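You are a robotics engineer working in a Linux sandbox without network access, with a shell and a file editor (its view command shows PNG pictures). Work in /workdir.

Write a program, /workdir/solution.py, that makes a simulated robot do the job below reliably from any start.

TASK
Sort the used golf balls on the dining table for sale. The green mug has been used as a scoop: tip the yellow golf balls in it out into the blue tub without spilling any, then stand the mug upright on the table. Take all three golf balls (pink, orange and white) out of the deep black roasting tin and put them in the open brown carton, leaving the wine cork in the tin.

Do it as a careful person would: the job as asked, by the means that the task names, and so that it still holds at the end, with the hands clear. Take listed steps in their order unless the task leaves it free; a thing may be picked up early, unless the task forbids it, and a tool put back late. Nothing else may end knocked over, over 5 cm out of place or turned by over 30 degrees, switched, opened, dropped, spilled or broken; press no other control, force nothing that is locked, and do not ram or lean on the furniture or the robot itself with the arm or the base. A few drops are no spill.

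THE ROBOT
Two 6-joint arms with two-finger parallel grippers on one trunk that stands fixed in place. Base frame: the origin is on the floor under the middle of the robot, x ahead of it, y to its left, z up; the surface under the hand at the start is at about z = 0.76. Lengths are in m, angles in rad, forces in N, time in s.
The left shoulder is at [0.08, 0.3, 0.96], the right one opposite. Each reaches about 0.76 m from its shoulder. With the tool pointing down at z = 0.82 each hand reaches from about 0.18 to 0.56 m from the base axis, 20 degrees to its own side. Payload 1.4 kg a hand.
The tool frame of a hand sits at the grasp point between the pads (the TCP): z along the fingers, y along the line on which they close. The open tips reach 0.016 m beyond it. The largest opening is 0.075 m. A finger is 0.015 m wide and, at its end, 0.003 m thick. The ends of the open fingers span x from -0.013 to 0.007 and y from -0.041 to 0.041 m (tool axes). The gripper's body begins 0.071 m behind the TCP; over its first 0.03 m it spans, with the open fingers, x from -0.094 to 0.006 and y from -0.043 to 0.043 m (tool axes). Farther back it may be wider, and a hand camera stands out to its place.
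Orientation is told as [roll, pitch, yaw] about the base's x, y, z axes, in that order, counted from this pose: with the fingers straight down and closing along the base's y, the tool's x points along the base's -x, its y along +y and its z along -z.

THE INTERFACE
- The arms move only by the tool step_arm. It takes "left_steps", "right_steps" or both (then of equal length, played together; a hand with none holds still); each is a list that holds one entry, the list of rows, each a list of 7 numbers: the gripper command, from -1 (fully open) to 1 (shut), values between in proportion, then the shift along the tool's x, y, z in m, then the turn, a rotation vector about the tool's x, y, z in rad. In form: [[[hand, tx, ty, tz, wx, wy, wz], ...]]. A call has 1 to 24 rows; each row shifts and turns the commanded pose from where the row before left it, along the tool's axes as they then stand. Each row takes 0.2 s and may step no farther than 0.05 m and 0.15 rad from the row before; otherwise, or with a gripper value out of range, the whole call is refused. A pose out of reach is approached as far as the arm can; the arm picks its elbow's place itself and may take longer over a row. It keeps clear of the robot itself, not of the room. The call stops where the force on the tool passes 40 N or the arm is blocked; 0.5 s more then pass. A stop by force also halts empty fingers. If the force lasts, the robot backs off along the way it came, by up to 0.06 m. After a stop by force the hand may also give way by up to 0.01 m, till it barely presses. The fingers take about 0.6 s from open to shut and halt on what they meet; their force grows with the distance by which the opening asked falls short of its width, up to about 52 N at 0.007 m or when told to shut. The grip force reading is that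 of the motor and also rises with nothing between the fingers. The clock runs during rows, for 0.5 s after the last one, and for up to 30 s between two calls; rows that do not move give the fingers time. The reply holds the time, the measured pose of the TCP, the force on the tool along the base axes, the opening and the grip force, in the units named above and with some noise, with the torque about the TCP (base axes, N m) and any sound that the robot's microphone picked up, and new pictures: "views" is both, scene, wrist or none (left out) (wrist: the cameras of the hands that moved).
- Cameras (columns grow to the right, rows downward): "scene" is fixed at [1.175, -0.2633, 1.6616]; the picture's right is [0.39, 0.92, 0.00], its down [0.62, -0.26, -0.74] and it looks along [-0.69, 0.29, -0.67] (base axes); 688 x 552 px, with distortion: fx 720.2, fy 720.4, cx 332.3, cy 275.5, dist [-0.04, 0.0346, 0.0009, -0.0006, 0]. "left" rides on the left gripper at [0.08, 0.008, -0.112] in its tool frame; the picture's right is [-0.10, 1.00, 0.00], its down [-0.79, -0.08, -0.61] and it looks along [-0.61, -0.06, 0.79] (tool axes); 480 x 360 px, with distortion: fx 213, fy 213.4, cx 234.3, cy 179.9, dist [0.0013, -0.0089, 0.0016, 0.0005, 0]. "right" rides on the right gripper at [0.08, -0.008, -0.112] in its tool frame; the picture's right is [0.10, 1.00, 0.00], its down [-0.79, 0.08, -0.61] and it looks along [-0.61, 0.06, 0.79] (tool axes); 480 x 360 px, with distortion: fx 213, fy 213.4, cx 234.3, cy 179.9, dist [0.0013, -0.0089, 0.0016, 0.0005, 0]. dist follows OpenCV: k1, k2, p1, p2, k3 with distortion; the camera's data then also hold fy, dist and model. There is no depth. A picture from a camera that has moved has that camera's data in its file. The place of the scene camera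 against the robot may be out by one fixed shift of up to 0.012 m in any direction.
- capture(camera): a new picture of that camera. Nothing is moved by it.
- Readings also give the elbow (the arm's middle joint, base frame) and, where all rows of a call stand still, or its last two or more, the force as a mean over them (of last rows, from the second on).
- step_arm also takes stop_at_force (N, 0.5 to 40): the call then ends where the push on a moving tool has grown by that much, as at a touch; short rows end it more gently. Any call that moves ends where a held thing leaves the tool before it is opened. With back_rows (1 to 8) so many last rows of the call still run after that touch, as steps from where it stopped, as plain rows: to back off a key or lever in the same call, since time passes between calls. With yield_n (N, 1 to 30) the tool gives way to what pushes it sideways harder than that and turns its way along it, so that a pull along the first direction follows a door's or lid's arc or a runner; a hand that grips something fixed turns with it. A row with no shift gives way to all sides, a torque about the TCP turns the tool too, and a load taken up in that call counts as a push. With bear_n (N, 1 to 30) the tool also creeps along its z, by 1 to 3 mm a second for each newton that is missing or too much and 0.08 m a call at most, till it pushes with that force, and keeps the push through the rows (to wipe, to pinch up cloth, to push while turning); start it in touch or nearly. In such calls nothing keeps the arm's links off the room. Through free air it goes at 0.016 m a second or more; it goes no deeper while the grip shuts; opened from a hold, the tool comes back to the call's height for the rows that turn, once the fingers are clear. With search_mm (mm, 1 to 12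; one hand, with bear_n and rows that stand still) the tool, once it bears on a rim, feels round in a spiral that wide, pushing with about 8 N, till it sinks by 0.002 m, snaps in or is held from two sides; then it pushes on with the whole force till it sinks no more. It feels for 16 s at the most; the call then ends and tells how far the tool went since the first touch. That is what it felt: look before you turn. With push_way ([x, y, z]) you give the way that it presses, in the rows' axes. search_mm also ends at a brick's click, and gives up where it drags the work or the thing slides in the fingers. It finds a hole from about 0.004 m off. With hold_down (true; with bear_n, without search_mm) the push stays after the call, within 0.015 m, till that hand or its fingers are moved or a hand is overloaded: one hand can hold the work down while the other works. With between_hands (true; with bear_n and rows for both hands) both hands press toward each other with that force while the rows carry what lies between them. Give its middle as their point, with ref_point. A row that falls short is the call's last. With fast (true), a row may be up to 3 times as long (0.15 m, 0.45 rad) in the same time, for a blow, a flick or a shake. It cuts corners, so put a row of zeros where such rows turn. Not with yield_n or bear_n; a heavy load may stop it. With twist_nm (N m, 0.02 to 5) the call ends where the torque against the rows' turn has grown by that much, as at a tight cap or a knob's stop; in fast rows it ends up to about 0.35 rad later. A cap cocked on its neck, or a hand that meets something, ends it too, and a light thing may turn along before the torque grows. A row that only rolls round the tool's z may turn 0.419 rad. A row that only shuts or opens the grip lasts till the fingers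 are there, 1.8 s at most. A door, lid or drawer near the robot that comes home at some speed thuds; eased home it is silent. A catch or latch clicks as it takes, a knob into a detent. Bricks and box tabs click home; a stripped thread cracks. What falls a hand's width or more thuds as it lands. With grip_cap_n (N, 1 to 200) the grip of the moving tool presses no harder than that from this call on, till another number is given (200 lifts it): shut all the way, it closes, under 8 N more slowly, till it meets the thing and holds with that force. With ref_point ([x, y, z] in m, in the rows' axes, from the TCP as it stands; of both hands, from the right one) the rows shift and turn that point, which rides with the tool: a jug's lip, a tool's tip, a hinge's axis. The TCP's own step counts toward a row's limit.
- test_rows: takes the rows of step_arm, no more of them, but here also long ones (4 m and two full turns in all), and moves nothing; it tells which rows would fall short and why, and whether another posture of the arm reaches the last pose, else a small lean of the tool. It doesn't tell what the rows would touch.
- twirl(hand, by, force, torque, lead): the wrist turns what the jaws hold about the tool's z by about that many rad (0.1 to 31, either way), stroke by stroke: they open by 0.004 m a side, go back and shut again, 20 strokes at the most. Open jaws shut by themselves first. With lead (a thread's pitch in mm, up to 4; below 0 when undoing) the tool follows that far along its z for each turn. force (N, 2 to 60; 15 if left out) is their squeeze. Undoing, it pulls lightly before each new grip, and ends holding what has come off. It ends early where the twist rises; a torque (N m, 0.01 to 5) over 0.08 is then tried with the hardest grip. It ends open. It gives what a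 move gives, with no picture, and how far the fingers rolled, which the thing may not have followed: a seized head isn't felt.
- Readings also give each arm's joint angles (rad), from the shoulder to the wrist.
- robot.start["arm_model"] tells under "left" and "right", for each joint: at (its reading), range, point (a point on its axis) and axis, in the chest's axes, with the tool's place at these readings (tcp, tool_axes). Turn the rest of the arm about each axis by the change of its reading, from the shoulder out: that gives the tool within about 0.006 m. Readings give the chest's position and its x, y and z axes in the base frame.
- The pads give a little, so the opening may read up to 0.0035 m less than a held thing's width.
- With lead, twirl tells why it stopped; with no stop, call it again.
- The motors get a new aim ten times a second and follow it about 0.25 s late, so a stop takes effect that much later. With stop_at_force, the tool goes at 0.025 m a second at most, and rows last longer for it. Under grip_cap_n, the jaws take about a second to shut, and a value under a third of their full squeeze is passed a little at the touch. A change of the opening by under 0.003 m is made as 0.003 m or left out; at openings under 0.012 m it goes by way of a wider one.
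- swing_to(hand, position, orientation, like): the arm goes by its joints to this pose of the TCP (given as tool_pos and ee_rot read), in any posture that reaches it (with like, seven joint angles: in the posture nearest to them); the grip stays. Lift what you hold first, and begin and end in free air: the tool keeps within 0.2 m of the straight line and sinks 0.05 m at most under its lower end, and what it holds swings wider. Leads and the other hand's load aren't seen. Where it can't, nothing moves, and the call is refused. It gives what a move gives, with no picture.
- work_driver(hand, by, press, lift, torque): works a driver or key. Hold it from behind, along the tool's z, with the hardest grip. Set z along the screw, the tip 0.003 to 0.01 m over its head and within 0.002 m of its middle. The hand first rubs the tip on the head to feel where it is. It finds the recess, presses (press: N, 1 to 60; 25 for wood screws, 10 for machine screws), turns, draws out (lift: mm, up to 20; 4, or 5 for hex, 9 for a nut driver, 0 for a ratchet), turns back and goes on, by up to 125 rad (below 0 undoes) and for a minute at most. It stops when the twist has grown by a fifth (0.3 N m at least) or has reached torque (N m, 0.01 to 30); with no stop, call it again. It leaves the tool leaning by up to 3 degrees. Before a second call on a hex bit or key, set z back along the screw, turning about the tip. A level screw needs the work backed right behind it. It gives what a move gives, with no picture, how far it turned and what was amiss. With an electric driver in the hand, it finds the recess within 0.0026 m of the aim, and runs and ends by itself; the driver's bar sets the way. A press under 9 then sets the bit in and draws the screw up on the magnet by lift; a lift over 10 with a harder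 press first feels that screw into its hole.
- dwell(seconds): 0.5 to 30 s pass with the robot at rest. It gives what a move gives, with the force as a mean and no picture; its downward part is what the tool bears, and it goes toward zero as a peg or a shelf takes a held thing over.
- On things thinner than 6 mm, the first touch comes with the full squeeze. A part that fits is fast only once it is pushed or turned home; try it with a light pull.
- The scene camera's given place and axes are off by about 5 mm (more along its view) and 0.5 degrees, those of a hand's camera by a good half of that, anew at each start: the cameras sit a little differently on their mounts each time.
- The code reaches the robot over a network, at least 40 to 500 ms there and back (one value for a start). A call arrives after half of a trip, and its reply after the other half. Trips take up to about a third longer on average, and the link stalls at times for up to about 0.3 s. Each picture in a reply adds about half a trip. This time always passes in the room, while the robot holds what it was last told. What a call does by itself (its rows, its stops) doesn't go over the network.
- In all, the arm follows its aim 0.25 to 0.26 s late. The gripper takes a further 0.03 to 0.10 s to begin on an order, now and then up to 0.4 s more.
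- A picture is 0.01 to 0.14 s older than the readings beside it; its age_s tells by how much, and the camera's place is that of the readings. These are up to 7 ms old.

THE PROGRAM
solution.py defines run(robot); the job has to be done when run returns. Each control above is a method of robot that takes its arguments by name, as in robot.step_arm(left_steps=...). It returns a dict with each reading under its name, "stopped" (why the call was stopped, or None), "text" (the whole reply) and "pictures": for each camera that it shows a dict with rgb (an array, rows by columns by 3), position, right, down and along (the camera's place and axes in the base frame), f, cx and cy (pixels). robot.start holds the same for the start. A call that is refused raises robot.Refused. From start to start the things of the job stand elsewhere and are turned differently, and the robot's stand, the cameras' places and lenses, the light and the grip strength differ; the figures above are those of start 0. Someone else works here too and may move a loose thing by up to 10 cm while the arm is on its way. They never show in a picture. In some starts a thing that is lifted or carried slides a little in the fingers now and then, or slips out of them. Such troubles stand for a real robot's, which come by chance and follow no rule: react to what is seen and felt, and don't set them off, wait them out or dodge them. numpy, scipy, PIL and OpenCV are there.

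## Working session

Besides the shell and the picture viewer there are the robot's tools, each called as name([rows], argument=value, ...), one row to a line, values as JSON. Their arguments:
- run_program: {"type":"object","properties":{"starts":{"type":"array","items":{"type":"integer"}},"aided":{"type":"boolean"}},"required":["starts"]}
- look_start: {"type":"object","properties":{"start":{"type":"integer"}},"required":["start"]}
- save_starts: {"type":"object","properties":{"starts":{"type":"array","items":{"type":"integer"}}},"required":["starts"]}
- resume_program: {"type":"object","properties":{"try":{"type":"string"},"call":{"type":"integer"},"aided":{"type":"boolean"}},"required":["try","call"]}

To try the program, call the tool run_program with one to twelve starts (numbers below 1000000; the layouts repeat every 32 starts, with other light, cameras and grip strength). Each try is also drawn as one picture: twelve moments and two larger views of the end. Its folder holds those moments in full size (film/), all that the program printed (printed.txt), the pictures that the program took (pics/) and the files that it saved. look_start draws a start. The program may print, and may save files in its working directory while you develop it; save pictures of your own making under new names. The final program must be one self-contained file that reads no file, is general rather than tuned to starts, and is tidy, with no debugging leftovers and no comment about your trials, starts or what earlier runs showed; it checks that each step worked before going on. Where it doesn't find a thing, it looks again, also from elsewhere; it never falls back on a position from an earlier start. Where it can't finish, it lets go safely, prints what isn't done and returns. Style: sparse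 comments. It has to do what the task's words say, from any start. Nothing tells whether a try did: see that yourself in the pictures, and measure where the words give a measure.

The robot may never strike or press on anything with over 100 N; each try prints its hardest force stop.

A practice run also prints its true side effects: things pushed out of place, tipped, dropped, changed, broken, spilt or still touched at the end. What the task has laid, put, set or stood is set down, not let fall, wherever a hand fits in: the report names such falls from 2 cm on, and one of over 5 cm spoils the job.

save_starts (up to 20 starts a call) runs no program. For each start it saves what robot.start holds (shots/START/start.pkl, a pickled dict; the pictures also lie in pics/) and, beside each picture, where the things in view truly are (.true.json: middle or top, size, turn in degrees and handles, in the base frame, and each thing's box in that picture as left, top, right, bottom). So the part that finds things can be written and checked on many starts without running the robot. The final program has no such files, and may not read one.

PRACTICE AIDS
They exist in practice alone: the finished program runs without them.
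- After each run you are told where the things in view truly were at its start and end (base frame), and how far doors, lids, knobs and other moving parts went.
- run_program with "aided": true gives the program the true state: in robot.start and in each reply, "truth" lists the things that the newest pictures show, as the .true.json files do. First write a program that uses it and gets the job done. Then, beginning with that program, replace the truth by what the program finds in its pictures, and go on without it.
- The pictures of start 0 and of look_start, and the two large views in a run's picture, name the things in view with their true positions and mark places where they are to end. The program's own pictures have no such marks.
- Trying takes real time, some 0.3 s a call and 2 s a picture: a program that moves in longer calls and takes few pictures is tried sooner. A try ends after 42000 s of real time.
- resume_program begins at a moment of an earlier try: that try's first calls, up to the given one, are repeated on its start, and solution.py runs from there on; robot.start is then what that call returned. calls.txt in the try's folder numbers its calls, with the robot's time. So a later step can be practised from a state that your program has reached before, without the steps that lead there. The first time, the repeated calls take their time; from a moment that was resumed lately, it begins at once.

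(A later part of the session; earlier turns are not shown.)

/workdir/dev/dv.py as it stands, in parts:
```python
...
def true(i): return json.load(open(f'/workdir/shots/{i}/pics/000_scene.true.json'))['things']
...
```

```bash
cd /workdir; cat dev/p2_vision.py
```

```text
# ---------------------------------------------------------------- pictures

class View:
    """One picture with its camera; a hand's picture also knows what the hand hides."""

    def __init__(self, picture, tool=None, opening=OPENING):
        self.rgb = picture["rgb"].astype(np.float32)
        self.h, self.w = self.rgb.shape[:2]
        self.eye = np.array(picture["position"], float)
        self.axes = np.array([picture["right"], picture["down"], picture["along"]], float)
        self.f = np.array([picture["f"], picture.get("fy", picture["f"])], float)
        self.c = np.array([picture["cx"], picture["cy"]], float)
        self.dist = np.array(picture.get("dist", np.zeros(5)), float)
        self.tool = tool
        self.hidden = np.zeros((self.h, self.w), np.uint8)
        self.layers = {}
        if tool is not None:
            self.hide_hand(opening)

    def hide_hand(self, opening):
        finger = np.array([[0.006, 0, 0.017], [-0.011, 0, 0.017], [0.006, 0.003, 0.017], [0.008, 0, -0.06],
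                           [-0.09, 0, -0.06], [0.008, 0.03, -0.054], [0.008, 0.03, -0.075]])
        body = [[x, y, z] for x in (-0.09, 0.006) for y in (-0.06, 0.06) for z in (-0.064, -0.11)]
        for part in (body, *[(finger + [0, opening / 2, 0]) * [1, s, 1] for s in (-1, 1)]):
            self.hidden |= self.region(self.tool @ part)
        self.hidden = cv2.dilate(self.hidden, cv2.getStructuringElement(cv2.MORPH_ELLIPSE, (11, 11)))

    def without(self, *bodies):
        """The same picture, less what these convex bodies hide."""
        other = copy.copy(self)
        for body in bodies:
            other.hidden = other.hidden | cv2.dilate(self.region(body), np.ones((7, 7), np.uint8))
        return other

    def project(self, points):
        v = (np.asarray(points, float) - self.eye) @ self.axes.T
        xy = v[..., :2] / np.maximum(v[..., 2:], 0.005)
        r2 = np.minimum((xy ** 2).sum(-1, keepdims=True), 2.5)
        k1, k2, p1, p2, k3 = self.dist
        skew = np.array([p2, p1])
        xy = xy * (1 + r2 * (k1 + r2 * (k2 + r2 * k3)) + 2 * np.clip(xy @ skew, -0.01, 0.01)[..., None]) + r2 * skew
        return xy * self.f + self.c

    def rays(self, uv):
        K = np.array([[self.f[0], 0, self.c[0]], [0, self.f[1], self.c[1]], [0, 0, 1]])
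        xy = cv2.undistortPoints(np.asarray(uv, float).reshape(-1, 1, 2), K, self.dist).reshape(-1, 2)
        return unit(np.c_[xy, np.ones(len(xy))] @ self.axes)

    def at_height(self, uv, z):
        d = self.rays(uv)
        return self.eye + d * ((z - self.eye[2]) / np.minimum(d[:, 2], -1e-3))[:, None]

    def pixels_per_m(self, point):
        return self.f[0] / max((point - self.eye) @ self.axes[2], 0.02)

    def sample(self, layer, uv):
        flat = np.clip(uv.reshape(-1, 2), -1e4, 1e4)
        return ndimage.map_coordinates(layer, flat.T[::-1], order=1, mode="nearest").reshape(uv.shape[:-1])

    def shows(self, uv):
        u, v = np.moveaxis(np.clip(uv, -9, 9999).round().astype(int), -1, 0)
        inside = (u > 0) & (v > 0) & (u < self.w - 1) & (v < self.h - 1)
        return inside & (self.hidden[v.clip(0, self.h - 1), u.clip(0, self.w - 1)] == 0)

    def region(self, points):
        mask = np.zeros((self.h, self.w), np.uint8)
        uv = np.clip(self.project(points), -3000, 3000)
        cv2.fillConvexPoly(mask, cv2.convexHull((uv * 8).round().astype(np.int32)), 1, shift=3)
        return mask

    def layer(self, name):
        """How strongly each pixel has a colour, in grey levels."""
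        if name not in self.layers:
            r, g, b = cv2.split(cv2.GaussianBlur(self.rgb, (0, 0), 0.7))
            self.layers[name] = LAYERS[name](r, g, b)
        return self.layers[name]

    def mask(self, name):
        share, least = MASKS[name]
        level = self.layer(name)
        return ((level > share * self.layer("light")) & (level > least)).astype(np.uint8)

    def blobs(self, mask, least=12):
        n, labels, stats, middles = cv2.connectedComponentsWithStats(mask.astype(np.uint8))
        order = [i for i in np.argsort(-stats[:, 4]) if i > 0 and stats[i, 4] >= least]
        return [(labels == i, stats[i, 4], middles[i]) for i in order[:25]]


LAYERS = {
    "light": lambda r, g, b: np.maximum(np.maximum(r, g), b),
    "grey": lambda r, g, b: (r + g + b) / 3,
    "red": lambda r, g, b: r,
    "warm": lambda r, g, b: r - b,
    "green": lambda r, g, b: np.minimum(g - r, g - b),
    "blue": lambda r, g, b: np.minimum(b - r, 2 * (b - g)),
    "yellow": lambda r, g, b: np.minimum(r, g) - b - 2 * np.abs(r - g),
    "orange": lambda r, g, b: np.minimum(r - g, 3 * (g - b) + 0.1 * r),
    "pink": lambda r, g, b: np.minimum(r - g, 3 * (b - g) + 0.45 * r),
    "white": lambda r, g, b: np.minimum(np.minimum(r, g), b),
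}
MASKS = {"green": (0.17, 9), "blue": (0.38, 18), "yellow": (0.42, 18), "orange": (0.42, 20), "pink": (0.27, 16),
         "white": (0.68, 60)}  # least share of the brightness, and least level


def rim_of_hull(view, points, spacing=4.0):
    """Points along the outline of a convex body in a picture, and the outline's outward normals."""
    uv = view.project(points)
    order = cv2.convexHull(uv.astype(np.float32), returnPoints=False).ravel()
    return along_path(view, points[np.r_[order, order[0]]], uv.mean(0), spacing)


def along_path(view, path, inside, spacing=4.0):
    uv = view.project(path)
    step = np.diff(uv, axis=0)
    length = np.minimum(np.linalg.norm(step, axis=1), 500) + 1e-6
    s = np.r_[0, np.cumsum(length)]
    at = np.linspace(0, s[-1], int(np.clip(s[-1] / spacing, 12, 200)) + 1)[:-1] + 1e-7
    i = np.searchsorted(s, at) - 1
    points = path[i] + ((at - s[i]) / length[i])[:, None] * (path[i + 1] - path[i])
    normals = unit(step[i] @ np.array([[0, 1], [-1, 0]]))
    return points, normals * np.sign(((uv[i] - inside) * normals).sum(1, keepdims=True))


def colour_step(name):
    def strength(view, lines):
        level = view.sample(view.layer(name), lines)
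        light = view.sample(view.layer("light"), lines)
        drop = -np.gradient(level, axis=1) * 2
        coloured = np.roll(level / (light + 10), 5, axis=1) > 0.6 * MASKS[name][0]
        return drop * coloured / 6
    return strength


def fit_edges(view, edges, place, start, spread, strength, reaches=(16, 10, 6, 4, 3, 3)):
    """Moves a model's parameters till its edges lie on the picture's.

    Returns the parameters, the share of its visible edges that were met, and the share that is visible.
    """
    start, spread = np.array(start, float), np.array(spread, float)
    x = start.copy()
    met = seen = 0.0
    for reach in reaches:
        pose = place(x)
        points, normals = edges(view, pose)
        local, uv = pose.inv() @ points, view.project(points)
        offsets = np.arange(-reach - 3, reach + 3.1, 0.5)
        lines = uv[:, None] + offsets[:, None] * normals[:, None]
        score = strength(view, lines) * view.shows(lines) * (np.abs(offsets) <= reach)
        best = np.argmax(score * np.exp(-0.5 * (offsets / reach) ** 2), axis=1).clip(1, len(offsets) - 2)
        lo, mid, hi = (score[np.arange(len(uv)), best + k] for k in (-1, 0, 1))
        shift = offsets[best] + 0.25 * np.clip((hi - lo) / np.maximum(2 * mid - lo - hi, 1e-6), -1, 1)
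        visible = view.shows(uv + 2 * normals) & view.shows(uv - 2 * normals)
        weight = np.clip(mid, 0, 1) * (mid > 0.4) * visible * view.shows(uv + (shift + 1.5)[:, None] * normals)
        if (weight > 0).sum() < 8:
            return x, 0.0, visible.mean()
        target = (uv * normals).sum(1) + shift

        def miss(y):
            return (view.project(place(y) @ local) * normals).sum(1) - target

        for _ in range(3):
            e = miss(x)
            J = np.stack([(miss(x + 0.01 * d) - e) / 0.01 for d in np.diag(spread)], axis=1)
            w = weight / (1 + (e / (0.25 * reach)) ** 2) / (0.3 * reach) ** 2
            x = x - spread * np.linalg.solve(J.T @ (J * w[:, None]) + np.eye(len(x)), J.T @ (w * e) + (x - start) / spread)
        met = ((np.abs(miss(x)) < 1.5) & (weight > 0)).sum() / max(visible.sum(), 1)
        seen = visible.mean()
    return x, met, seen


def any_step(view, lines):
    change = sum(np.gradient(view.sample(view.layer(name), lines), axis=1) ** 2 for name in ("grey", "warm", "green"))
    return 2 * np.sqrt(change) / (2.5 + 0.025 * view.sample(view.layer("light"), lines))


def dark_step(view, lines):
    light = view.sample(view.layer("light"), lines)
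    return 2 * np.gradient(light, axis=1) / 6 * (np.roll(light, 5, axis=1) < 30)


def card_step(view, lines):
    """The step up from a carton's shaded inside to its lit rim."""
    red = view.sample(view.layer("red"), lines)
    brown = np.roll(view.sample(view.layer("warm"), lines) > 0.25 * red + 3, 4, axis=1)
    return 2 * np.gradient(red, axis=1) / (2 + 0.02 * red) * brown


def mug_body():
    return np.vstack([ring(MUG_R - 0.004, 0), ring(MUG_R - 0.001, 0.0015), ring(MUG_R, 0.005), ring(MUG_R, MUG_H - 0.001)])


def mug_handle():
    return np.vstack([handle_arc(0.001) + [0, y, 0] for y in (-HANDLE_HALF, HANDLE_HALF)])


def mug_edges(view, pose, with_handle=True):
    """The border of the mug's green outside."""
    eye = pose.inv() @ view.eye
    body, handle = pose @ mug_body(), pose @ mug_handle()
    points, normals = rim_of_hull(view, body)
    keep = cv2.dilate(view.region(handle), np.ones((5, 5), np.uint8)).astype(np.float32)
    keep = (view.sample(keep, view.project(points)) < 0.5) | (not with_handle)
    parts = []
    if eye[2] > MUG_H:
        keep &= (pose.inv() @ points)[:, 2] < MUG_H - 0.004
        t = bearing(eye) + np.linspace(-0.9, 0.9, 25) * np.arccos(min(MUG_R / np.hypot(*eye[:2]), 1))
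        lip = pose @ np.c_[(MUG_R - 0.001) * np.cos(t), (MUG_R - 0.001) * np.sin(t), 0 * t + MUG_H]
        parts.append(along_path(view, lip, view.project(pose @ [0, 0, -0.05])))
    parts.append((points[keep], normals[keep]))
    points, normals = rim_of_hull(view, handle, 2.5)
    keep = cv2.dilate(view.region(body), np.ones((5, 5), np.uint8)).astype(np.float32)
    keep = (view.sample(keep, view.project(points)) < 0.5) & with_handle
    parts.append((points[keep], normals[keep]))
    return np.vstack([p for p, _ in parts]), np.vstack([n for _, n in parts])


def box_body(box):
    return np.vstack([outline(box, 0.002, 0.001), outline(box, box[2])])


def box_edges(box):
    return lambda view, pose: rim_of_hull(view, pose @ box_body(box))


def carton_edges(view, pose):
    rim = pose @ outline(CARTON, CARTON[2], 0.003)
    return along_path(view, np.vstack([rim, rim[:1]]), view.project(rim.mean(0)))


def ball_edges(view, pose):
    sight = pose.p - view.eye
    sine = BALL_R / np.linalg.norm(sight)
    a = unit(np.cross(sight, view.axes[0]))
    disc = ring(BALL_R * np.sqrt(1 - sine ** 2), -BALL_R * sine) @ np.array([a, np.cross(unit(sight), a), unit(sight)])
    return along_path(view, pose.p + np.vstack([disc, disc[:1]]), view.project(pose.p), 2.5)


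def on_table(view):
    """Places a thing by x, y, z, yaw and the two angles by which the hand leans unbeknown to its motors."""
    pivot = view.eye if view.tool is None else view.tool.p

    def place(x):
        back = rot([-x[4], -x[5], 0.0])
        return Pose(pivot + back @ (x[:3] - pivot), back @ about_z(x[3]))
    return place
```

```bash
cd /workdir; cat dev/p3_find.py; cat dev/p4_arm.py
```

```text
# ---------------------------------------------------------------- finding things

class Sighting:
    """A thing's pose on the table, how well it fits, and the turn that offsets the hand's unread lean."""

    def __init__(self, x, met, seen):
        self.pose = Pose(x[:3], about_z(x[3]))
        self.back = rot([-x[4], -x[5], 0.0])
        self.met, self.seen = met, seen


def in_zone(p, margin=0.0):
    return 0.28 - margin < p[0] < 0.76 + margin and abs(p[1]) < 0.55 + margin


def fit_standing(view, edges, strength, pose, turn=0.2, back=np.eye(3)):
    if view.tool is None:
        spread, reaches = [0.02, 0.02, 0.001, turn, 1e-4, 1e-4], (6, 4, 3, 3)
    else:
        spread, reaches = [0.02, 0.02, 0.004, turn, 0.05, 0.05], (18, 12, 8, 5, 3, 3)
    start = [*pose.p[:2], TABLE, pose.yaw, *-rotvec(back)[:2]]
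    return Sighting(*fit_edges(view, edges, on_table(view), start, spread, strength, reaches))


def overlap(view, mask, bodies, pose):
    drawn = np.zeros_like(mask)
    for body in bodies:
        drawn |= view.region(pose @ body)
    drawn &= 1 - view.hidden
    return cv2.countNonZero(drawn & mask) / max(cv2.countNonZero(drawn | mask), 1)


def climb(score, x, steps):
    x, best = np.array(x, float), score(x)
    for scale in (1.0, 0.5, 0.25):
        for _ in range(6):
            tries = [x + sign * scale * d for d in np.diag(steps) for sign in (-1, 1)]
            values = [score(t) for t in tries]
            if max(values) <= best:
                break
            x, best = tries[int(np.argmax(values))], max(values)
    return x, best


def blob_poses(view, mask, bodies, size, height, yaws, near):
    """Rough poses of the blobs that could be the thing, best first."""
    found = []
    for blob, area, middle in view.blobs(mask & (1 - view.hidden), 60):
        p = view.at_height(middle, TABLE + height)[0]
        share = area / (size * view.pixels_per_m(p)) ** 2
        if not in_zone(p, 0.03) or not 0.2 < share < 4 or (near is not None and apart(p, near) > 0.2):
            continue
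        blob = blob.astype(np.uint8)

        def score(x):
            return overlap(view, blob, bodies, standing(*x))
        x = max(([p[0], p[1], yaw] for yaw in yaws), key=score)
        x, _ = climb(score, x, [0.016, 0.016, 0.2])
        x, value = climb(score, max(([x[0], x[1], x[2] + yaw] for yaw in yaws), key=score), [0.006, 0.006, 0.15])
        found.append((value, standing(*x)))
    return [pose for value, pose in sorted(found, key=lambda f: -f[0]) if value > 0.35][:3]


def best_of(sightings, met=0.55, seen=0.35):
    good = [s for s in sightings if s.met > met and s.seen > seen and in_zone(s.pose.p)]
    return max(good, key=lambda s: s.met, default=None)


def find_mug(view, near=None):
    """The upright mug; its x axis points along the handle."""
    green = view.mask("green")
    filled = cv2.morphologyEx(green, cv2.MORPH_CLOSE, np.ones((3, 3), np.uint8))
    found = []
    for pose in blob_poses(view, filled, [mug_body()[::3]], 0.075, 0.04, [0.0], near):
        body = fit_standing(view, lambda v, p: mug_edges(v, p, False), colour_step("green"), pose)
        place = on_table(view)
        level = np.clip(view.layer("green") / (view.layer("light") + 10), 0, 0.15)
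        scores = []
        yaws = rad(np.arange(0, 360, 4))
        for yaw in yaws:
            seen_at = place(np.r_[body.pose.p, yaw, -rotvec(body.back)[:2]])
            uv = view.project(seen_at @ handle_arc(0.004))
            if not scores:
                clear = 1.0 - cv2.dilate(view.region(seen_at @ mug_body()), np.ones((3, 3), np.uint8))
            scores.append(((view.sample(level, uv) - 0.05) * view.sample(clear, uv) * view.shows(uv)).sum())
        scores = ndimage.gaussian_filter1d(np.array(scores), 1, mode="wrap") - 0.01 * np.cos(yaws)
        pose = standing(*body.pose.p[:2], yaws[np.argmax(scores)])
        found.append(fit_standing(view, mug_edges, colour_step("green"), pose, back=body.back))
        found[-1].handle_seen = scores.max() > 0.35
    return best_of(found)


def find_tub(view, near=None):
    poses = blob_poses(view, view.mask("blue"), [box_body(TUB)], 0.13, 0.03, rad([0, 22, 45, 67]), near)
    return best_of(fit_standing(view, box_edges(TUB), colour_step("blue"), pose) for pose in poses)


def top_view(view, z, cell):
    """The picture laid flat on the plane at z, where it shows that plane, and the cells' places."""
    x, y = np.meshgrid(np.arange(0.2, 0.88, cell), np.arange(-0.62, 0.62, cell), indexing="ij")
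    uv = view.project(np.stack([x, y, np.full_like(x, z)], -1))
    maps = np.clip(uv, -9, 9999).astype(np.float32)
    flat = cv2.remap(cv2.GaussianBlur(view.rgb, (0, 0), 0.6), maps[..., 0], maps[..., 1], cv2.INTER_LINEAR)
    return flat, view.shows(uv).astype(np.float32), x, y


def stencil(cell, yaw, inside):
    """A kernel over the cells whose places in a frame turned by yaw are inside."""
    k = np.arange(-int(0.2 / cell), int(0.2 / cell) + 1) * cell
    x, y = np.meshgrid(k, k, indexing="ij")
    kernel = inside(x * np.cos(yaw) + y * np.sin(yaw), y * np.cos(yaw) - x * np.sin(yaw)).astype(np.float32)
    return kernel / kernel.sum()


def peaks(scores, yaws, x, y, near, count):
    best, which = np.max(scores, axis=0), np.argmax(scores, axis=0)
    best[(x < 0.3) | (x > 0.72) | (np.abs(y) > 0.5)] = -9
    if near is not None:
        best[np.hypot(x - near[0], y - near[1]) > 0.16] = -9
    poses = []
    for _ in range(count):
        i = np.unravel_index(np.argmax(best), best.shape)
        poses.append((best[i], standing(x[i], y[i], yaws[which[i]])))
        best[np.hypot(x - x[i], y - y[i]) < 0.015] = -9
    return poses


def find_tin(view, near=None):
    cell, yaws = 0.005, rad(np.arange(-90, 90, 7.5))
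    flat, shown, x, y = top_view(view, TABLE + TIN[2], cell)
    black = (np.clip((34 - flat.max(-1)) / 16, 0, 1) - 0.4) * shown
    a, b = TIN[0] / 2, TIN[1] / 2
    scores = []
    for yaw in yaws:
        inner = stencil(cell, yaw, lambda u, v: (abs(u) < a) & (abs(v) < b))
        outer = stencil(cell, yaw, lambda u, v: (abs(u) < a + 0.04) & (abs(v) < b + 0.04) & ((abs(u) > a) | (abs(v) > b)))
        scores.append(cv2.filter2D(black, -1, inner - 0.3 * outer, borderType=cv2.BORDER_CONSTANT))
    mask = (view.layer("light") < 26).astype(np.uint8) & (1 - view.hidden)
    found = []
    for value, pose in peaks(scores, yaws, x, y, near, 1):
        around = mask & view.region(pose @ (box_body(TIN) * [1.4, 1.4, 1]))
        at, _ = climb(lambda t: overlap(view, around, [box_body(TIN)], standing(*t)), [*pose.p[:2], pose.yaw], [0.012, 0.012, 0.1])
        if value > 0.15:
            found.append(fit_standing(view, box_edges(TIN), dark_step, standing(*at)))
    return best_of(found, met=0.4)


def find_carton(view, near=None):
    cell, yaws = 0.003, rad(np.arange(-90, 90, 6))
    flat, shown, x, y = top_view(view, TABLE + CARTON[2], cell)
    r, g, b = cv2.split(np.log(cv2.GaussianBlur(flat, (0, 0), 1.0) + 6))
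    woody = (r - g > 0.08) & (r - g < 0.55) & (g - b > 0.1) & (g > 3.2) & (shown > 0)
    if not woody.any():
        return None
    depth = (g - b) - 0.5 * g
    brown = (np.clip((depth - np.percentile(depth[woody], 40)) / 0.5, 0, 1) * woody - 0.3) * shown
    red = np.log(flat[..., 0] + 10)
    slope = [np.clip(d / 0.05, -2, 2) * cv2.erode(shown, np.ones((3, 3))) for d in np.gradient(red)]
    a, c = CARTON[0] / 2 - 0.003, CARTON[1] / 2 - 0.003
    scores = []
    for yaw in yaws:
        score = 2 * cv2.filter2D(brown, -1, stencil(cell, yaw, lambda u, v: (abs(u) < a) & (abs(v) < c)))
        for k in range(4):
            out, half = (a, c) if k % 2 == 0 else (c, a)
            side = yaw + k * np.pi / 2
            rise = np.clip(slope[0] * np.cos(side) + slope[1] * np.sin(side), 0, 1).astype(np.float32)
            score += 0.4 * cv2.filter2D(rise, -1, stencil(cell, side, lambda u, v: (abs(u - out) < 0.004) & (abs(v) < half)))
        scores.append(score)
    found = [fit_standing(view, carton_edges, card_step, pose) for value, pose in peaks(scores, yaws, x, y, near, 3) if value > 0.6]
    return best_of(found, met=0.6, seen=0.5)


def fit_ball(view, p, spread=0.02):
    radius = BALL_R * view.pixels_per_m(p)
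    reaches = [max(radius * k, 2.0) for k in (0.35, 0.25, 0.15, 0.1, 0.08)]
    spreads = [spread, spread, 0.001 if view.tool is None else spread]
    return fit_edges(view, ball_edges, lambda x: Pose(x, np.eye(3)), p, spreads, any_step, reaches)


def colour_share(view, colour, p):
    uv = view.project(p) + (ring(1, 0, 16)[:, None, :2] * np.linspace(0.15, 0.8, 5)[:, None]).reshape(-1, 2) * BALL_R * view.pixels_per_m(p)
    shown = view.shows(uv)
    return (view.sample(view.mask(colour).astype(np.float32), uv) * shown).sum() / max(shown.sum(), 1)


def find_balls(view, colour, near=None, within=0.2):
    """The middles of the balls of a colour that lie at about the table's height, best first."""
    z = TABLE + BALL_R + 0.003
    mask = cv2.morphologyEx(view.mask(colour), cv2.MORPH_CLOSE, np.ones((3, 3), np.uint8)) & (1 - view.hidden)
    depth = cv2.GaussianBlur(cv2.distanceTransform(ndimage.binary_fill_holes(mask).astype(np.uint8), cv2.DIST_L2, 5), (0, 0), 1)
    v, u = np.nonzero((depth == ndimage.maximum_filter(depth, 7)) & (depth > 1.5))
    found = []
    for i in np.argsort(-depth[v, u])[:200]:
        p = view.at_height([u[i], v[i]], z)[0]
        if not in_zone(p) or (near is not None and apart(p, near) > within):
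            continue
        if not 0.35 < depth[v[i], u[i]] / (BALL_R * view.pixels_per_m(p)) < 1.45 or any(apart(p, f[1]) < 0.02 for f in found):
            continue
        p, met, seen = fit_ball(view, p)
        share = colour_share(view, colour, p)
        if met > 0.55 and seen > 0.4 and share > 0.4 and abs(p[2] - z) < 0.04 and all(apart(p, f[1]) > 0.025 for f in found):
            found.append((met + share, p))
    return [p for _, p in sorted(found, key=lambda f: -f[0])]


def mug_in_hand(view, guess):
    """The mug's pose in the tool frame, if its handle is between the fingers."""
    green = view.mask("green").astype(np.float32)
    pivot = guess.inv() @ np.zeros(3)
    probes = np.vstack([mug_body()[::4], mug_handle()[::3]])
    tries = []
    for pitch in rad([-10, 0, 10, 20, 30, 45]):
        for grip in [pivot, *handle_arc(0.006, 9)[1:]]:
            turn = rot([0, pitch, 0]) @ guess.R
            held = Pose(-turn @ grip, turn)
            drawn = view.region(view.tool @ held @ probes) * (1 - view.hidden)
            round_it = cv2.dilate(drawn, np.ones((41, 41), np.uint8)) * (1 - view.hidden)
            tries.append(((green * drawn).sum() / max(drawn.sum() + (green * (round_it - drawn)).sum(), 1), held))
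    best = (0.0, None)
    for _, held in sorted(tries, key=lambda t: -t[0])[:3]:
        def place(x):
            return view.tool @ Pose(x[:3], rot(x[3:])) @ held
        x, met, seen = fit_edges(view, mug_edges, place, np.zeros(6), [0.01, 0.003, 0.01, 0.04, 0.2, 0.04],
                                 colour_step("green"))
        if seen > 0.25 and met > best[0]:
            best = (met, view.tool.inv() @ place(x))
    return best[1], best[0]


# ---------------------------------------------------------------- arms

class Trouble(Exception):
    """A step did not work out."""


class Arm:
    JOINTS = [0, 1, 3, 4, 5, 6]
    STIFFNESS = np.array([80.0, 80.0, 80.0, 10.0, 10.0, 10.0])  # N m per rad
    FRICTION = rad([0.15, 0.55, 0.5, 0.25, 0.25, 0.25])  # by how much a moving joint trails

    def __init__(self, robot, side):
        self.robot, self.side = robot, side
        model, chest = robot.start["arm_model"][side], np.array(robot.start["chest position"])
        self.q0 = np.array(model["at"])[self.JOINTS]
        self.low, self.high = np.array(model["range"])[self.JOINTS].T
        self.points = np.array(model["point"])[self.JOINTS] + chest
        self.axes = unit(np.array(model["axis"])[self.JOINTS])
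        self.tool0 = Pose(model["tcp"] + chest, Rotation.from_matrix(np.array(model["tool_axes"]).T).as_matrix())
        self.read(robot.start)
        self.aim = self.goal = self.home = self.tool
        self.goal_q, self.sense, self.bias = self.q, np.zeros(6), np.zeros(6)
        self.load, self.load_at = 0.0, np.zeros(3)
        self.grip = -1.0

    def read(self, reply):
        turn = Rotation.from_euler("xyz", reply[self.side + "_ee_rot"]).as_matrix()
        self.tool = Pose(reply[self.side + "_tool_pos"], turn @ FINGERS_DOWN)
        self.width = reply[self.side + "_grip_width"]
        self.q = np.array(reply[self.side + "_joint angles"])[self.JOINTS]
        self.reply = reply

    def forward(self, q):
        link, points, axes = Pose(np.zeros(3), np.eye(3)), [], []
        for point, axis, angle in zip(self.points, self.axes, q - self.q0):
            points.append(link @ point)
            axes.append(link.R @ axis)
            turn = rot(axis * angle)
            link = link @ Pose(point - turn @ point, turn)
        return link @ self.tool0, np.array(points), np.array(axes)

    def solve(self, pose, q=None):
        q = self.q0 if q is None else q
        for _ in range(30):
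            tool, points, axes = self.forward(q)
            error = np.r_[pose.p - tool.p, 0.3 * cv2.Rodrigues(pose.R @ tool.R.T)[0].ravel()]
            if np.linalg.norm(error) < 1e-4:
                return q
            J = np.vstack([np.cross(axes, tool.p - points).T, 0.3 * axes.T])
            step = np.linalg.solve(J.T @ J + 1e-4 * np.eye(6), J.T @ error)
            q = np.clip(q + step * min(1.0, 0.5 / np.abs(step).max()), self.low, self.high)
        return None

    def slack(self, q):
        """How far a posture is from the joints' ends and from a straight elbow, in rad."""
        if q is None:
            return -1.0
        return min((q - self.low).min(), (self.high - q).min(), q[2] - 0.35)

    def toward(self, point):
        return bearing(np.asarray(point) - self.points[0])

    def command_for(self, q):
        """The pose to ask for so that the soft joints, with their load and friction, come to q."""
        tool, points, axes = self.forward(q)
        sag = np.cross(axes, tool @ self.load_at - points) @ (-self.load * UP) / self.STIFFNESS
        return self.forward(np.clip(q + self.FRICTION * self.sense + self.bias - sag, self.low, self.high))[0]

    def send(self, aims, rest, **options):
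        rows, last = [], self.aim
        for aim in aims:
            length, angle = last.gap(aim)
            n = int(max(np.ceil(length / 0.048), np.ceil(angle / 0.145), 1))
            for i in range(n):
                step = last.toward(aim, i / n).inv() @ last.toward(aim, (i + 1) / n)
                rows.append([float(v) for v in (self.grip, *step.p, *rotvec(step.R))])
            last = aim
        rows += [[self.grip] + [0.0] * 6] * rest
        for i in range(0, len(rows), 24):
            self.read(self.robot.step_arm(**{self.side + "_steps": [rows[i:i + 24]]}, **options))
            if self.reply["stopped"]:
                self.aim = self.goal = self.tool
                self.goal_q, self.sense, self.bias = self.q, np.zeros(6), np.zeros(6)
                return self.reply["stopped"]
        self.aim = last
        return None

    def move(self, *poses, pace=0.035, turn=0.11, rest=1, **options):
        """Goes through the poses in straight lines; returns why it was stopped, or None."""
        postures, last = [self.goal_q], self.goal
        for pose in poses:
            length, angle = last.gap(pose)
            n = int(max(np.ceil(length / pace), np.ceil(angle / turn), 1))
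            for i in range(1, n + 1):
                postures.append(self.solve(last.toward(pose, i / n), postures[-1]))
                if postures[-1] is None:
                    raise Trouble("a pose is out of reach")
            last = pose
        aims = []
        for before, q in zip(postures, postures[1:]):
            self.sense = np.clip(self.sense + (q - before) / 0.002, -1, 1)
            aims.append(self.command_for(q))
        self.goal, self.goal_q = last, postures[-1]
        return self.send(aims, rest, **options)

    def trim(self, within=0.002, tries=3):
        """Corrects what the joints still trail behind the goal."""
        for _ in range(tries):
            length, angle = self.tool.gap(self.goal)
            reached = self.solve(self.tool, self.goal_q)
            if reached is None or (length < within and angle < 10 * within):
                break
            error = self.goal_q - reached
            error[np.abs(error) < 0.0015] = 0.0
            self.sense = np.where(error == 0, self.sense, np.sign(error))
            self.bias = np.clip(self.bias + 0.8 * error, -3 * self.FRICTION - 0.02, 3 * self.FRICTION + 0.02)
            if self.send([self.command_for(self.goal_q)], 1):
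                break

    def bear(self, load, at=None, rows=3):
        """Takes up or hands over a load, in N, without moving."""
        self.load_at = self.load_at if at is None else np.array(at, float)
        aims = []
        for self.load in np.linspace(self.load, load, rows + 1)[1:]:
            aims.append(self.command_for(self.goal_q))
        self.send(aims, 0)

    def set_jaws(self, opening, rest=3, **options):
        self.grip = float(np.clip(1 - 2 * opening / OPENING, -1, 1))
        self.send([], rest, **options)

    def look(self):
        return View(self.robot.capture(camera=self.side)["pictures"][self.side], self.tool, self.width)
```

```bash
cd /workdir; cat dev/devlog.py dev/dv.py dev/t3.py dev/e3.py dev/last.sh dev/mont.py
```

```text
import pickle, traceback
np.set_printoptions(precision=4,suppress=True,linewidth=200)
class Spy:
    def __init__(s,robot):
        s.r=robot; s.start=robot.start; s.Refused=robot.Refused; s.log=[('start',{},robot.start)]; s.truth=robot.start.get('truth')
    def __getattr__(s,n):
        f=getattr(s.r,n)
        def call(**kw):
            o=f(**kw); s.log.append((n,kw,o))
            if o.get('pictures') and 'truth' in o: s.truth=o['truth']
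            if o.get('stopped'): print('   STOPPED',len(s.log)-1,o['stopped'])
            for k in o:
                if 'sound' in k or 'short' in k or 'heard' in k: print('   ',len(s.log)-1,k,o[k])
            return o
        return call
    def dump(s): pickle.dump(s.log,open('log.pkl','wb'))
def tpose(T,name):
    o=[t for t in T if t['name']==name][0]; y=rad(o['yaw']); c=np.array(o['centre'])
    if name=='mug': c=c-0.019*heading(y)
    if name=='roasting tin': y+=np.pi/2
    return standing(c[0],c[1],y)
def tell(T,*names):
    print('   truth',[(t['name'][:9],t['centre'],t.get('yaw'),t.get('tilt')) for t in T if any(n in t['name'] for n in names) and 'centre' in t])
def err(a,pose): return f"{((a.tool.p-pose.p)*1e3).round(1)} {np.degrees(rotvec(a.tool.R@pose.R.T)).round(1)} F{a.reply[a.side+'_force']} w{a.width} g{a.reply[a.side+'_grip_force']}"
import sys; sys.path.insert(0,'/workdir/dev')
import pickle, json
import lib
from lib import *
from mont import mont
np.set_printoptions(precision=4,suppress=True,linewidth=170)
def start(i): return pickle.load(open(f'/workdir/shots/{i}/start.pkl','rb'))
def true(i): return json.load(open(f'/workdir/shots/{i}/pics/000_scene.true.json'))['things']
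def toolpose(o,k): return Pose(o[k+'_tool_pos'],Rotation.from_euler('xyz',o[k+'_ee_rot']).as_matrix()@FINGERS_DOWN)
def mkview(o,k): return View(o['pictures'][k]) if k=='scene' else View(o['pictures'][k],toolpose(o,k),o[k+'_grip_width'])
def tpose(T,name):
    o=[t for t in T if t['name']==name][0]; y=rad(o['yaw']); c=np.array(o['centre'])
    if name=='mug': c=c-0.019*heading(y)
    if name=='roasting tin': y+=np.pi/2
    return standing(c[0],c[1],y)
def show(v,pts,s=3,pad=25,crop=True,hid=True):
    im=v.rgb[:,:,::-1].astype('uint8').copy()
    if hid: im[(v.hidden>0)&(cv2.erode(v.hidden,np.ones((3,3)))==0)]=(0,255,255)
    uv=v.project(pts); im=cv2.resize(im,None,fx=s,fy=s,interpolation=cv2.INTER_CUBIC)
    for u in np.clip(uv,-999,9999): cv2.circle(im,(int(round((u[0]+.5)*s-.5)),int(round((u[1]+.5)*s-.5))),1,(255,0,255),-1)
    if crop:
        a=(np.clip(uv.min(0)-pad,0,[v.w-30,v.h-30])*s).astype(int); b=(np.clip(uv.max(0)+pad,30,[v.w,v.h])*s).astype(int); im=im[a[1]:b[1],a[0]:b[0]]
    return im
class Fake:
    def __init__(s,st): s.start=st
def aims(log,side):
    A=Arm(Fake(log[0][2]),side); aim=A.aim; out=[]
    for i,(n,kw,o) in enumerate(log):
        if n=='step_arm' and side+'_steps' in kw:
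            for r in kw[side+'_steps'][0]: aim=aim@Pose(r[1:4],rot(r[4:7]))
            A.read(o)
            if o['stopped']: aim=A.tool
            out.append((i,aim,A.tool,A.q.copy(),A.width,o))
    return A,out
from dv import *
import time
for i in range(32):
    s=start(i); T=true(i); v=mkview(s,'scene'); line=f'{i:2d}'; t0=time.time()
    for name,f,per in(('mug',find_mug,360),('clean-ball tub',find_tub,90),('sale carton',find_carton,180),('roasting tin',find_tin,180)):
        r=f(v); m=tpose(T,name)
        line+=' | '+('NONE' if r is None else '%3d %3d %4d %.2f'%(*((r.pose.p-m.p)[:2]*1e3),np.degrees(wrap(r.pose.yaw-m.yaw,rad(per))),r.met))
    balls=sorted([o['centre'] for o in T if 'golf' in o['name'] and abs(o['centre'][2]-.785)<.0005 and o['centre'][0]<.64 and o['centre'][1]>0])
    for c,b in zip(('orange','white','pink'),balls):
        r=find_balls(v,c); d=[p for p in r if apart(p,b)<.03]
        line+=f' | {c[0]}{len(r)} '+('%3d %3d'%tuple((d[0]-b)[:2]*1e3) if d else 'NONE')
    print(line,'%.1fs'%(time.time()-t0))
def run(robot):
    spy=Spy(robot)
    try: exp(spy)
    except Exception: traceback.print_exc()
    spy.dump()
def exp(robot):
    A=Arm(robot,'right'); B=Arm(robot,'left')
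    A.move(A.aim.shifted([0,0,.05]))
    def see(mug,s=.03):
        v=A.look(); pl=on_table(v); x0=np.r_[mug.p,mug.yaw,0,0]
        x,met,seen=fit_edges(v,mug_edges,pl,x0,[.02,.02,.002,s,.07,.07],colour_step('green'))
        return Pose(x[:3],about_z(x[3])),rot([-x[4],-x[5],0])
    def tm(): return [t for t in robot.truth if t['name']=='mug'][0]
    for r,z,th in VARIANTS:
        mug=tpose(robot.truth,'mug'); GR=Pose([r,0,z],hand_axes(np.pi,rad(th)))
        for off in ([0.04,0,0.03],[0.012,0,0.008],[0,0,0]):
            g=mug@GR.shifted(off)
            if off[0]<.03: g=Pose(g.p,back@g.R)
            A.move(g); A.trim(); mug,back=see(mug,.01)
        t=mug.inv()@A.tool.p
        A.set_jaws(0,5,grip_cap_n=200); held=GR.inv()
        A.bear(4.0,held@[0.003,0,.045]); A.move(g.shifted([0,0,.025]),pace=.005,rest=2); e=err(A,A.goal); A.trim(); A.look()
        print('==== variant',r,z,th,'got',(t*1e3).round(1),'lift',e,'tilt',tm()['tilt'],tm()['foot_top_z'][0])
        t0=tm()['tilt']; res=[]
        for cap in (42,34,28,23,19,15,12):
            if t0>14: break
            A.send([],5,grip_cap_n=cap,views='wrist'); res.append((A.reply['right_grip_force'],tm()['tilt']))
            if abs(tm()['tilt']-t0)>6: break
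        print('    ',res)
        A.move(g.shifted([0,0,.008]),pace=.005); A.bear(0); A.move(g); A.set_jaws(.075,grip_cap_n=200); A.move(g.shifted([-.04,0,0.03]),views='wrist')
VARIANTS=((.067,.058,55),(.062,.066,55),(.061,.058,55),(.057,.066,55),(.057,.072,55),(.067,.045,55))
#!/bin/bash
cd /workdir; for d in $(ls -d runs/* | sort -V | tail -${1:-1}); do echo "## $d"; cat $d/printed.txt; done
import sys,cv2,numpy as np
def mont(ims,out,cols=4,w=480,labels=None):
    h=int(w*0.75); T=[]
    for i,im in enumerate(ims):
        if isinstance(im,str): lab=im.split('/')[-1][:-4]; im=cv2.imread(im)
        else: lab=labels[i] if labels else str(i)
        s=min(w/im.shape[1],h/im.shape[0]); im=cv2.resize(im,None,fx=s,fy=s,interpolation=cv2.INTER_AREA if s<1 else cv2.INTER_CUBIC)
        c=np.zeros((h,w,3),np.uint8); c[:im.shape[0],:im.shape[1]]=im[:h,:w]
        cv2.putText(c,lab,(4,16),0,0.55,(0,0,255),2); T.append(c)
    while len(T)%cols: T.append(np.zeros((h,w,3),np.uint8))
    cv2.imwrite(out,np.vstack([np.hstack(T[i:i+cols]) for i in range(0,len(T),cols)]))
if __name__=='__main__':
    mont(sys.argv[3:],'/workdir/dev/m.png',int(sys.argv[1]),int(sys.argv[2]))
```

View /workdir/start0/pics/000_scene.png

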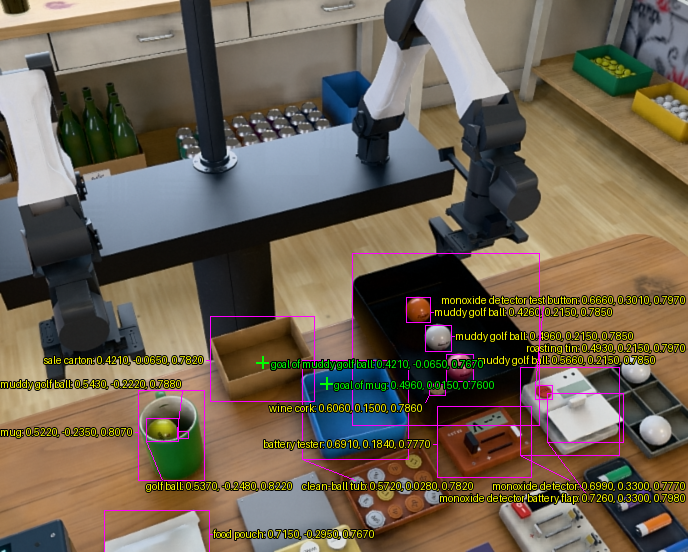

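```bash
cd /workdir; python3 -c "
import json
for t in json.load(open('shots/0/pics/000_scene.true.json'))['things']: print(t)
"; cat dev/t4.py; cat dev/pour_search.py; ls runs/*/pics | head -100 | tr '\n' ' '
```

```text
{'name': 'mug', 'centre': [0.522, -0.235, 0.807], 'size': [0.116, 0.078, 0.095], 'yaw': 180.0, 'tilt': 0, 'foot_top_z': [0.76, 0.855], 'handles': [[0.469, -0.235, 0.815]], 'box': [138, 390, 204, 480]}
{'name': 'clean-ball tub', 'centre': [0.572, 0.028, 0.782], 'size': [0.13, 0.13, 0.045], 'yaw': 173.0, 'tilt': 0, 'foot_top_z': [0.76, 0.805], 'box': [302, 360, 408, 459]}
{'name': 'muddy golf ball', 'centre': [0.543, -0.222, 0.788], 'size': [0.043, 0.043, 0.043], 'yaw': -77.0, 'tilt': 36, 'foot_top_z': [0.756, 0.821], 'box': [177, 431, 188, 438]}
{'name': 'golf ball', 'centre': [0.537, -0.248, 0.822], 'size': [0.043, 0.043, 0.043], 'yaw': 21.0, 'tilt': 96, 'foot_top_z': [0.79, 0.854], 'box': [146, 418, 178, 441]}
{'name': 'dining table', 'top': [0.496, 0.015, 0.76], 'size': [1.1, 0.23], 'yaw': -90.0}
{'name': 'muddy golf ball', 'centre': [0.426, 0.215, 0.785], 'size': [0.043, 0.043, 0.043], 'yaw': -90.0, 'tilt': 0, 'foot_top_z': [0.764, 0.807], 'box': [406, 297, 430, 322]}
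{'name': 'sale carton', 'centre': [0.421, -0.065, 0.782], 'size': [0.14, 0.1, 0.045], 'yaw': -90.0, 'tilt': 0, 'foot_top_z': [0.76, 0.805], 'box': [210, 316, 314, 401]}
{'name': 'muddy golf ball', 'centre': [0.566, 0.215, 0.785], 'size': [0.043, 0.043, 0.043], 'yaw': -90.0, 'tilt': 0, 'foot_top_z': [0.764, 0.807], 'box': [446, 354, 473, 381]}
{'name': 'muddy golf ball', 'centre': [0.496, 0.215, 0.785], 'size': [0.043, 0.043, 0.043], 'yaw': -90.0, 'tilt': 0, 'foot_top_z': [0.764, 0.807], 'box': [425, 325, 451, 351]}
{'name': 'roasting tin', 'centre': [0.493, 0.215, 0.797], 'size': [0.2, 0.286, 0.075], 'yaw': -90.0, 'tilt': 0, 'foot_top_z': [0.76, 0.835], 'box': [352, 253, 539, 425]}
{'name': 'wine cork', 'centre': [0.606, 0.15, 0.786], 'size': [0.024, 0.024, 0.044], 'yaw': -90.0, 'tilt': 0, 'foot_top_z': [0.764, 0.808], 'box': [429, 384, 445, 395]}
{'name': 'monoxide detector test button', 'centre': [0.666, 0.301, 0.797], 'handles': [[0.666, 0.301, 0.8]], 'moves': 'slides', 'axis': [0.0, 0.0, -1.0], 'now': -0.0, 'shut_open': [0.0, 0.003], 'box': [535, 385, 552, 399]}
{'name': 'monoxide detector', 'centre': [0.699, 0.33, 0.777], 'size': [0.1, 0.115, 0.035], 'yaw': -90.0, 'tilt': 0, 'foot_top_z': [0.76, 0.795], 'box': [520, 367, 619, 455]}
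{'name': 'battery tester', 'centre': [0.691, 0.184, 0.777], 'size': [0.112, 0.08, 0.035], 'yaw': -90.0, 'tilt': 0, 'foot_top_z': [0.76, 0.795], 'box': [437, 406, 531, 477]}
{'name': 'food pouch', 'centre': [0.715, -0.295, 0.767], 'corners': [[0.794, -0.355, 0.771], [0.794, -0.236, 0.771], [0.636, -0.235, 0.771], [0.636, -0.354, 0.771]], 'top_z': 0.774, 'box': [104, 510, 209, 562]}
{'name': 'monoxide detector battery flap', 'centre': [0.726, 0.33, 0.798], 'handles': [[0.707, 0.33, 0.808]], 'moves': 'turns', 'axis': [0.0, 1.0, 0.0], 'pivot': [0.757, 0.33, 0.796], 'now': -0.0, 'shut_open': [0.0, 120.0], 'box': [547, 393, 623, 442]}
from dv import *
ims=[]
for i in (0,2,6,13,18,25,29,31):
    s=start(i); T=true(i); v=mkview(s,'scene'); m=tpose(T,'roasting tin'); r=fit_standing(v,box_edges(TIN),dark_step,m)
    v.rgb=255*(v.rgb/255)**0.5
    ims.append(show(v,box_edges(TIN)(v,r.pose)[0],3,15)); print(i,r.met)
for i in (3,12,26,30):
    s=start(i); T=true(i); v=mkview(s,'scene'); m=tpose(T,'mug')
    ims.append(show(v,mug_edges(v,m)[0],6,12))
mont(ims,'m.png',4,480)
from util import *
k=Kin(start(0),'right')
HAND=np.array([[x,y,z] for x in(-0.094,0.006) for y in(-.045,.045) for z in(-.06,-.1)]+[[0.08+a,-0.008+b,-0.112+c] for a in(-.015,.015) for b in(-.015,.015) for c in(-.015,.015)])
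def tool_from_mug(Rm,pm,th):
    # mug frame: x from the handle to the axis, z up, origin at the base
    return pm+Rm@np.array([-0.068,0,0.055]),Rm@hand_axes(0,th)
def mugpose(lip,psi,phi,g):
    Rm=rot(g*np.array([-np.sin(psi),np.cos(psi),0]))@rot([0,0,psi-phi])
    return Rm,lip-Rm@np.array([.039*np.cos(phi),.039*np.sin(phi),.095])
tubs=[(0.638,0.027),(0.582,0.069),(0.58,-0.174),(0.531,-0.14),(0.574,-0.04)]
for th in (40,55):
  print('theta',th)
  for phi in (0,20,40,55,70,90):
    line=f'phi {phi:3d}: '
    for psi in (30,45,60,75,90,105,120,135):
        ok=0;low=9;mar=9
        for t in tubs:
            d=np.array([np.cos(np.radians(psi)),np.sin(np.radians(psi)),0]); q=None; good=True; lo=9; m=9
            for g in (40,60,75,90,100,110):
                z=max(0.81,0.815+.095*np.cos(np.radians(g)))
                Rm,pm=mugpose(np.r_[t,z]-0.03*d,np.radians(psi),np.radians(phi),np.radians(g))
                p,R=tool_from_mug(Rm,pm,np.radians(th)); q=k.ik(p,R,q)
                if q is None: good=False;break
                _,_,P,A=k.fk(q,True)
                lo=min(lo,(HAND@R.T+p)[:,2].min(),P[3:,2].min()-0.035); m=min(m,(q-k.lo).min(),(k.hi-q).min())
            if good: ok+=1; low=min(low,lo); mar=min(mar,m)
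        line+=f' {psi}:{ok} '+(f'{low:.3f} {mar:.2f} |' if ok else '           |')
    print(line)
runs/003_start0/pics: 000_left.json 000_left.png 000_right.json 000_right.png 000_scene.json 000_scene.png 004_right.json 004_right.png 008_right.json 008_right.png 009_right.json 009_right.png 011_right.json 011_right.png 012_right.json 012_right.png 013_right.json 013_right.png 015_left.json 015_left.png 016_left.json 016_left.png 017_left.json 017_left.png 017_scene.json 017_scene.png 018_right.json 018_right.png 019_left.json 019_left.png  runs/004_start0/pics: 000_left.json 000_left.png 000_right.json 000_right.png 000_scene.json 000_scene.png 002_right.json 002_right.png 006_right.json 006_right.png 009_right.json 009_right.png 012_right.json 012_right.png 015_right.json 015_right.png 017_right.json 017_right.png 022_right.json 022_right.png 023_scene.json 023_scene.png 028_right.json 028_right.png 029_scene.json 029_scene.png 034_right.json 034_right.png 035_scene.json 035_scene.png 039_right.json 039_right.png 040_scene.json 040_scene.png 044_right.json 044_right.png 045_scene.json 045_scene.png 049_right.json 049_right.png 050_scene.json 050_scene.png 054_right.json 054_right.png 055_scene.json 055_scene.png 060_right.json 060_right.png 065_scene.json 065_scene.png  runs/005_start0/pics: 000_left.json 000_left.png 000_right.json 000_right.png 000_scene.json 000_scene.png 002_scene.json 002_scene.png 005_right.json 005_right.png 010_right.json 010_right.png 013_right.json 013_right.png 017_right.json 
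```

```bash
cd /workdir; ls runs/004_start0/film; python3 dev/mont.py 3 600 runs/004_start0/pics/0{23,29,35,40,45,50}_scene.png
```

```text
00_0s.png
01_6s.png
02_18s.png
03_21s.png
04_27s.png
05_32s.png
06_37s.png
07_42s.png
08_52s.png
09_57s.png
10_65s.png
11_65s.png
```

View /workdir/dev/m.png

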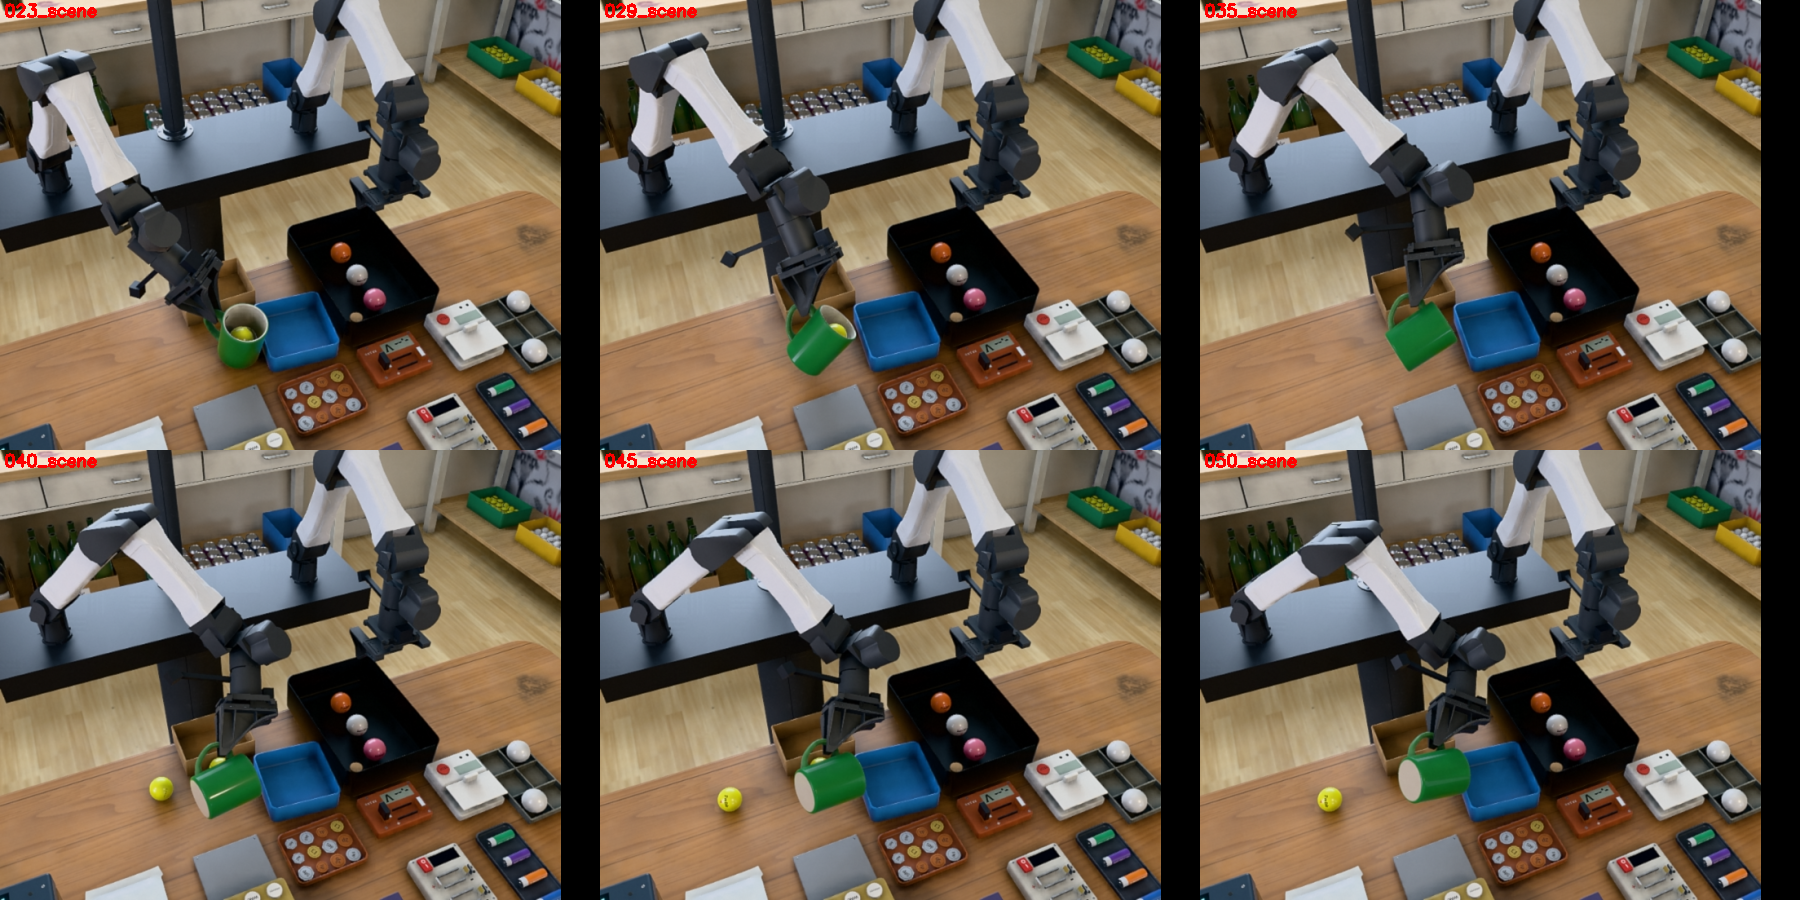

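```bash
cd /workdir; python3 dev/mont.py 4 450 runs/004_start0/pics/0{09,15,17,22,28,34,39,44,49,54,60}_right.png runs/003_start0/pics/0{15,16,17,19}_left.png runs/003_start0/pics/000_left.png
```

```text
(no output)
```

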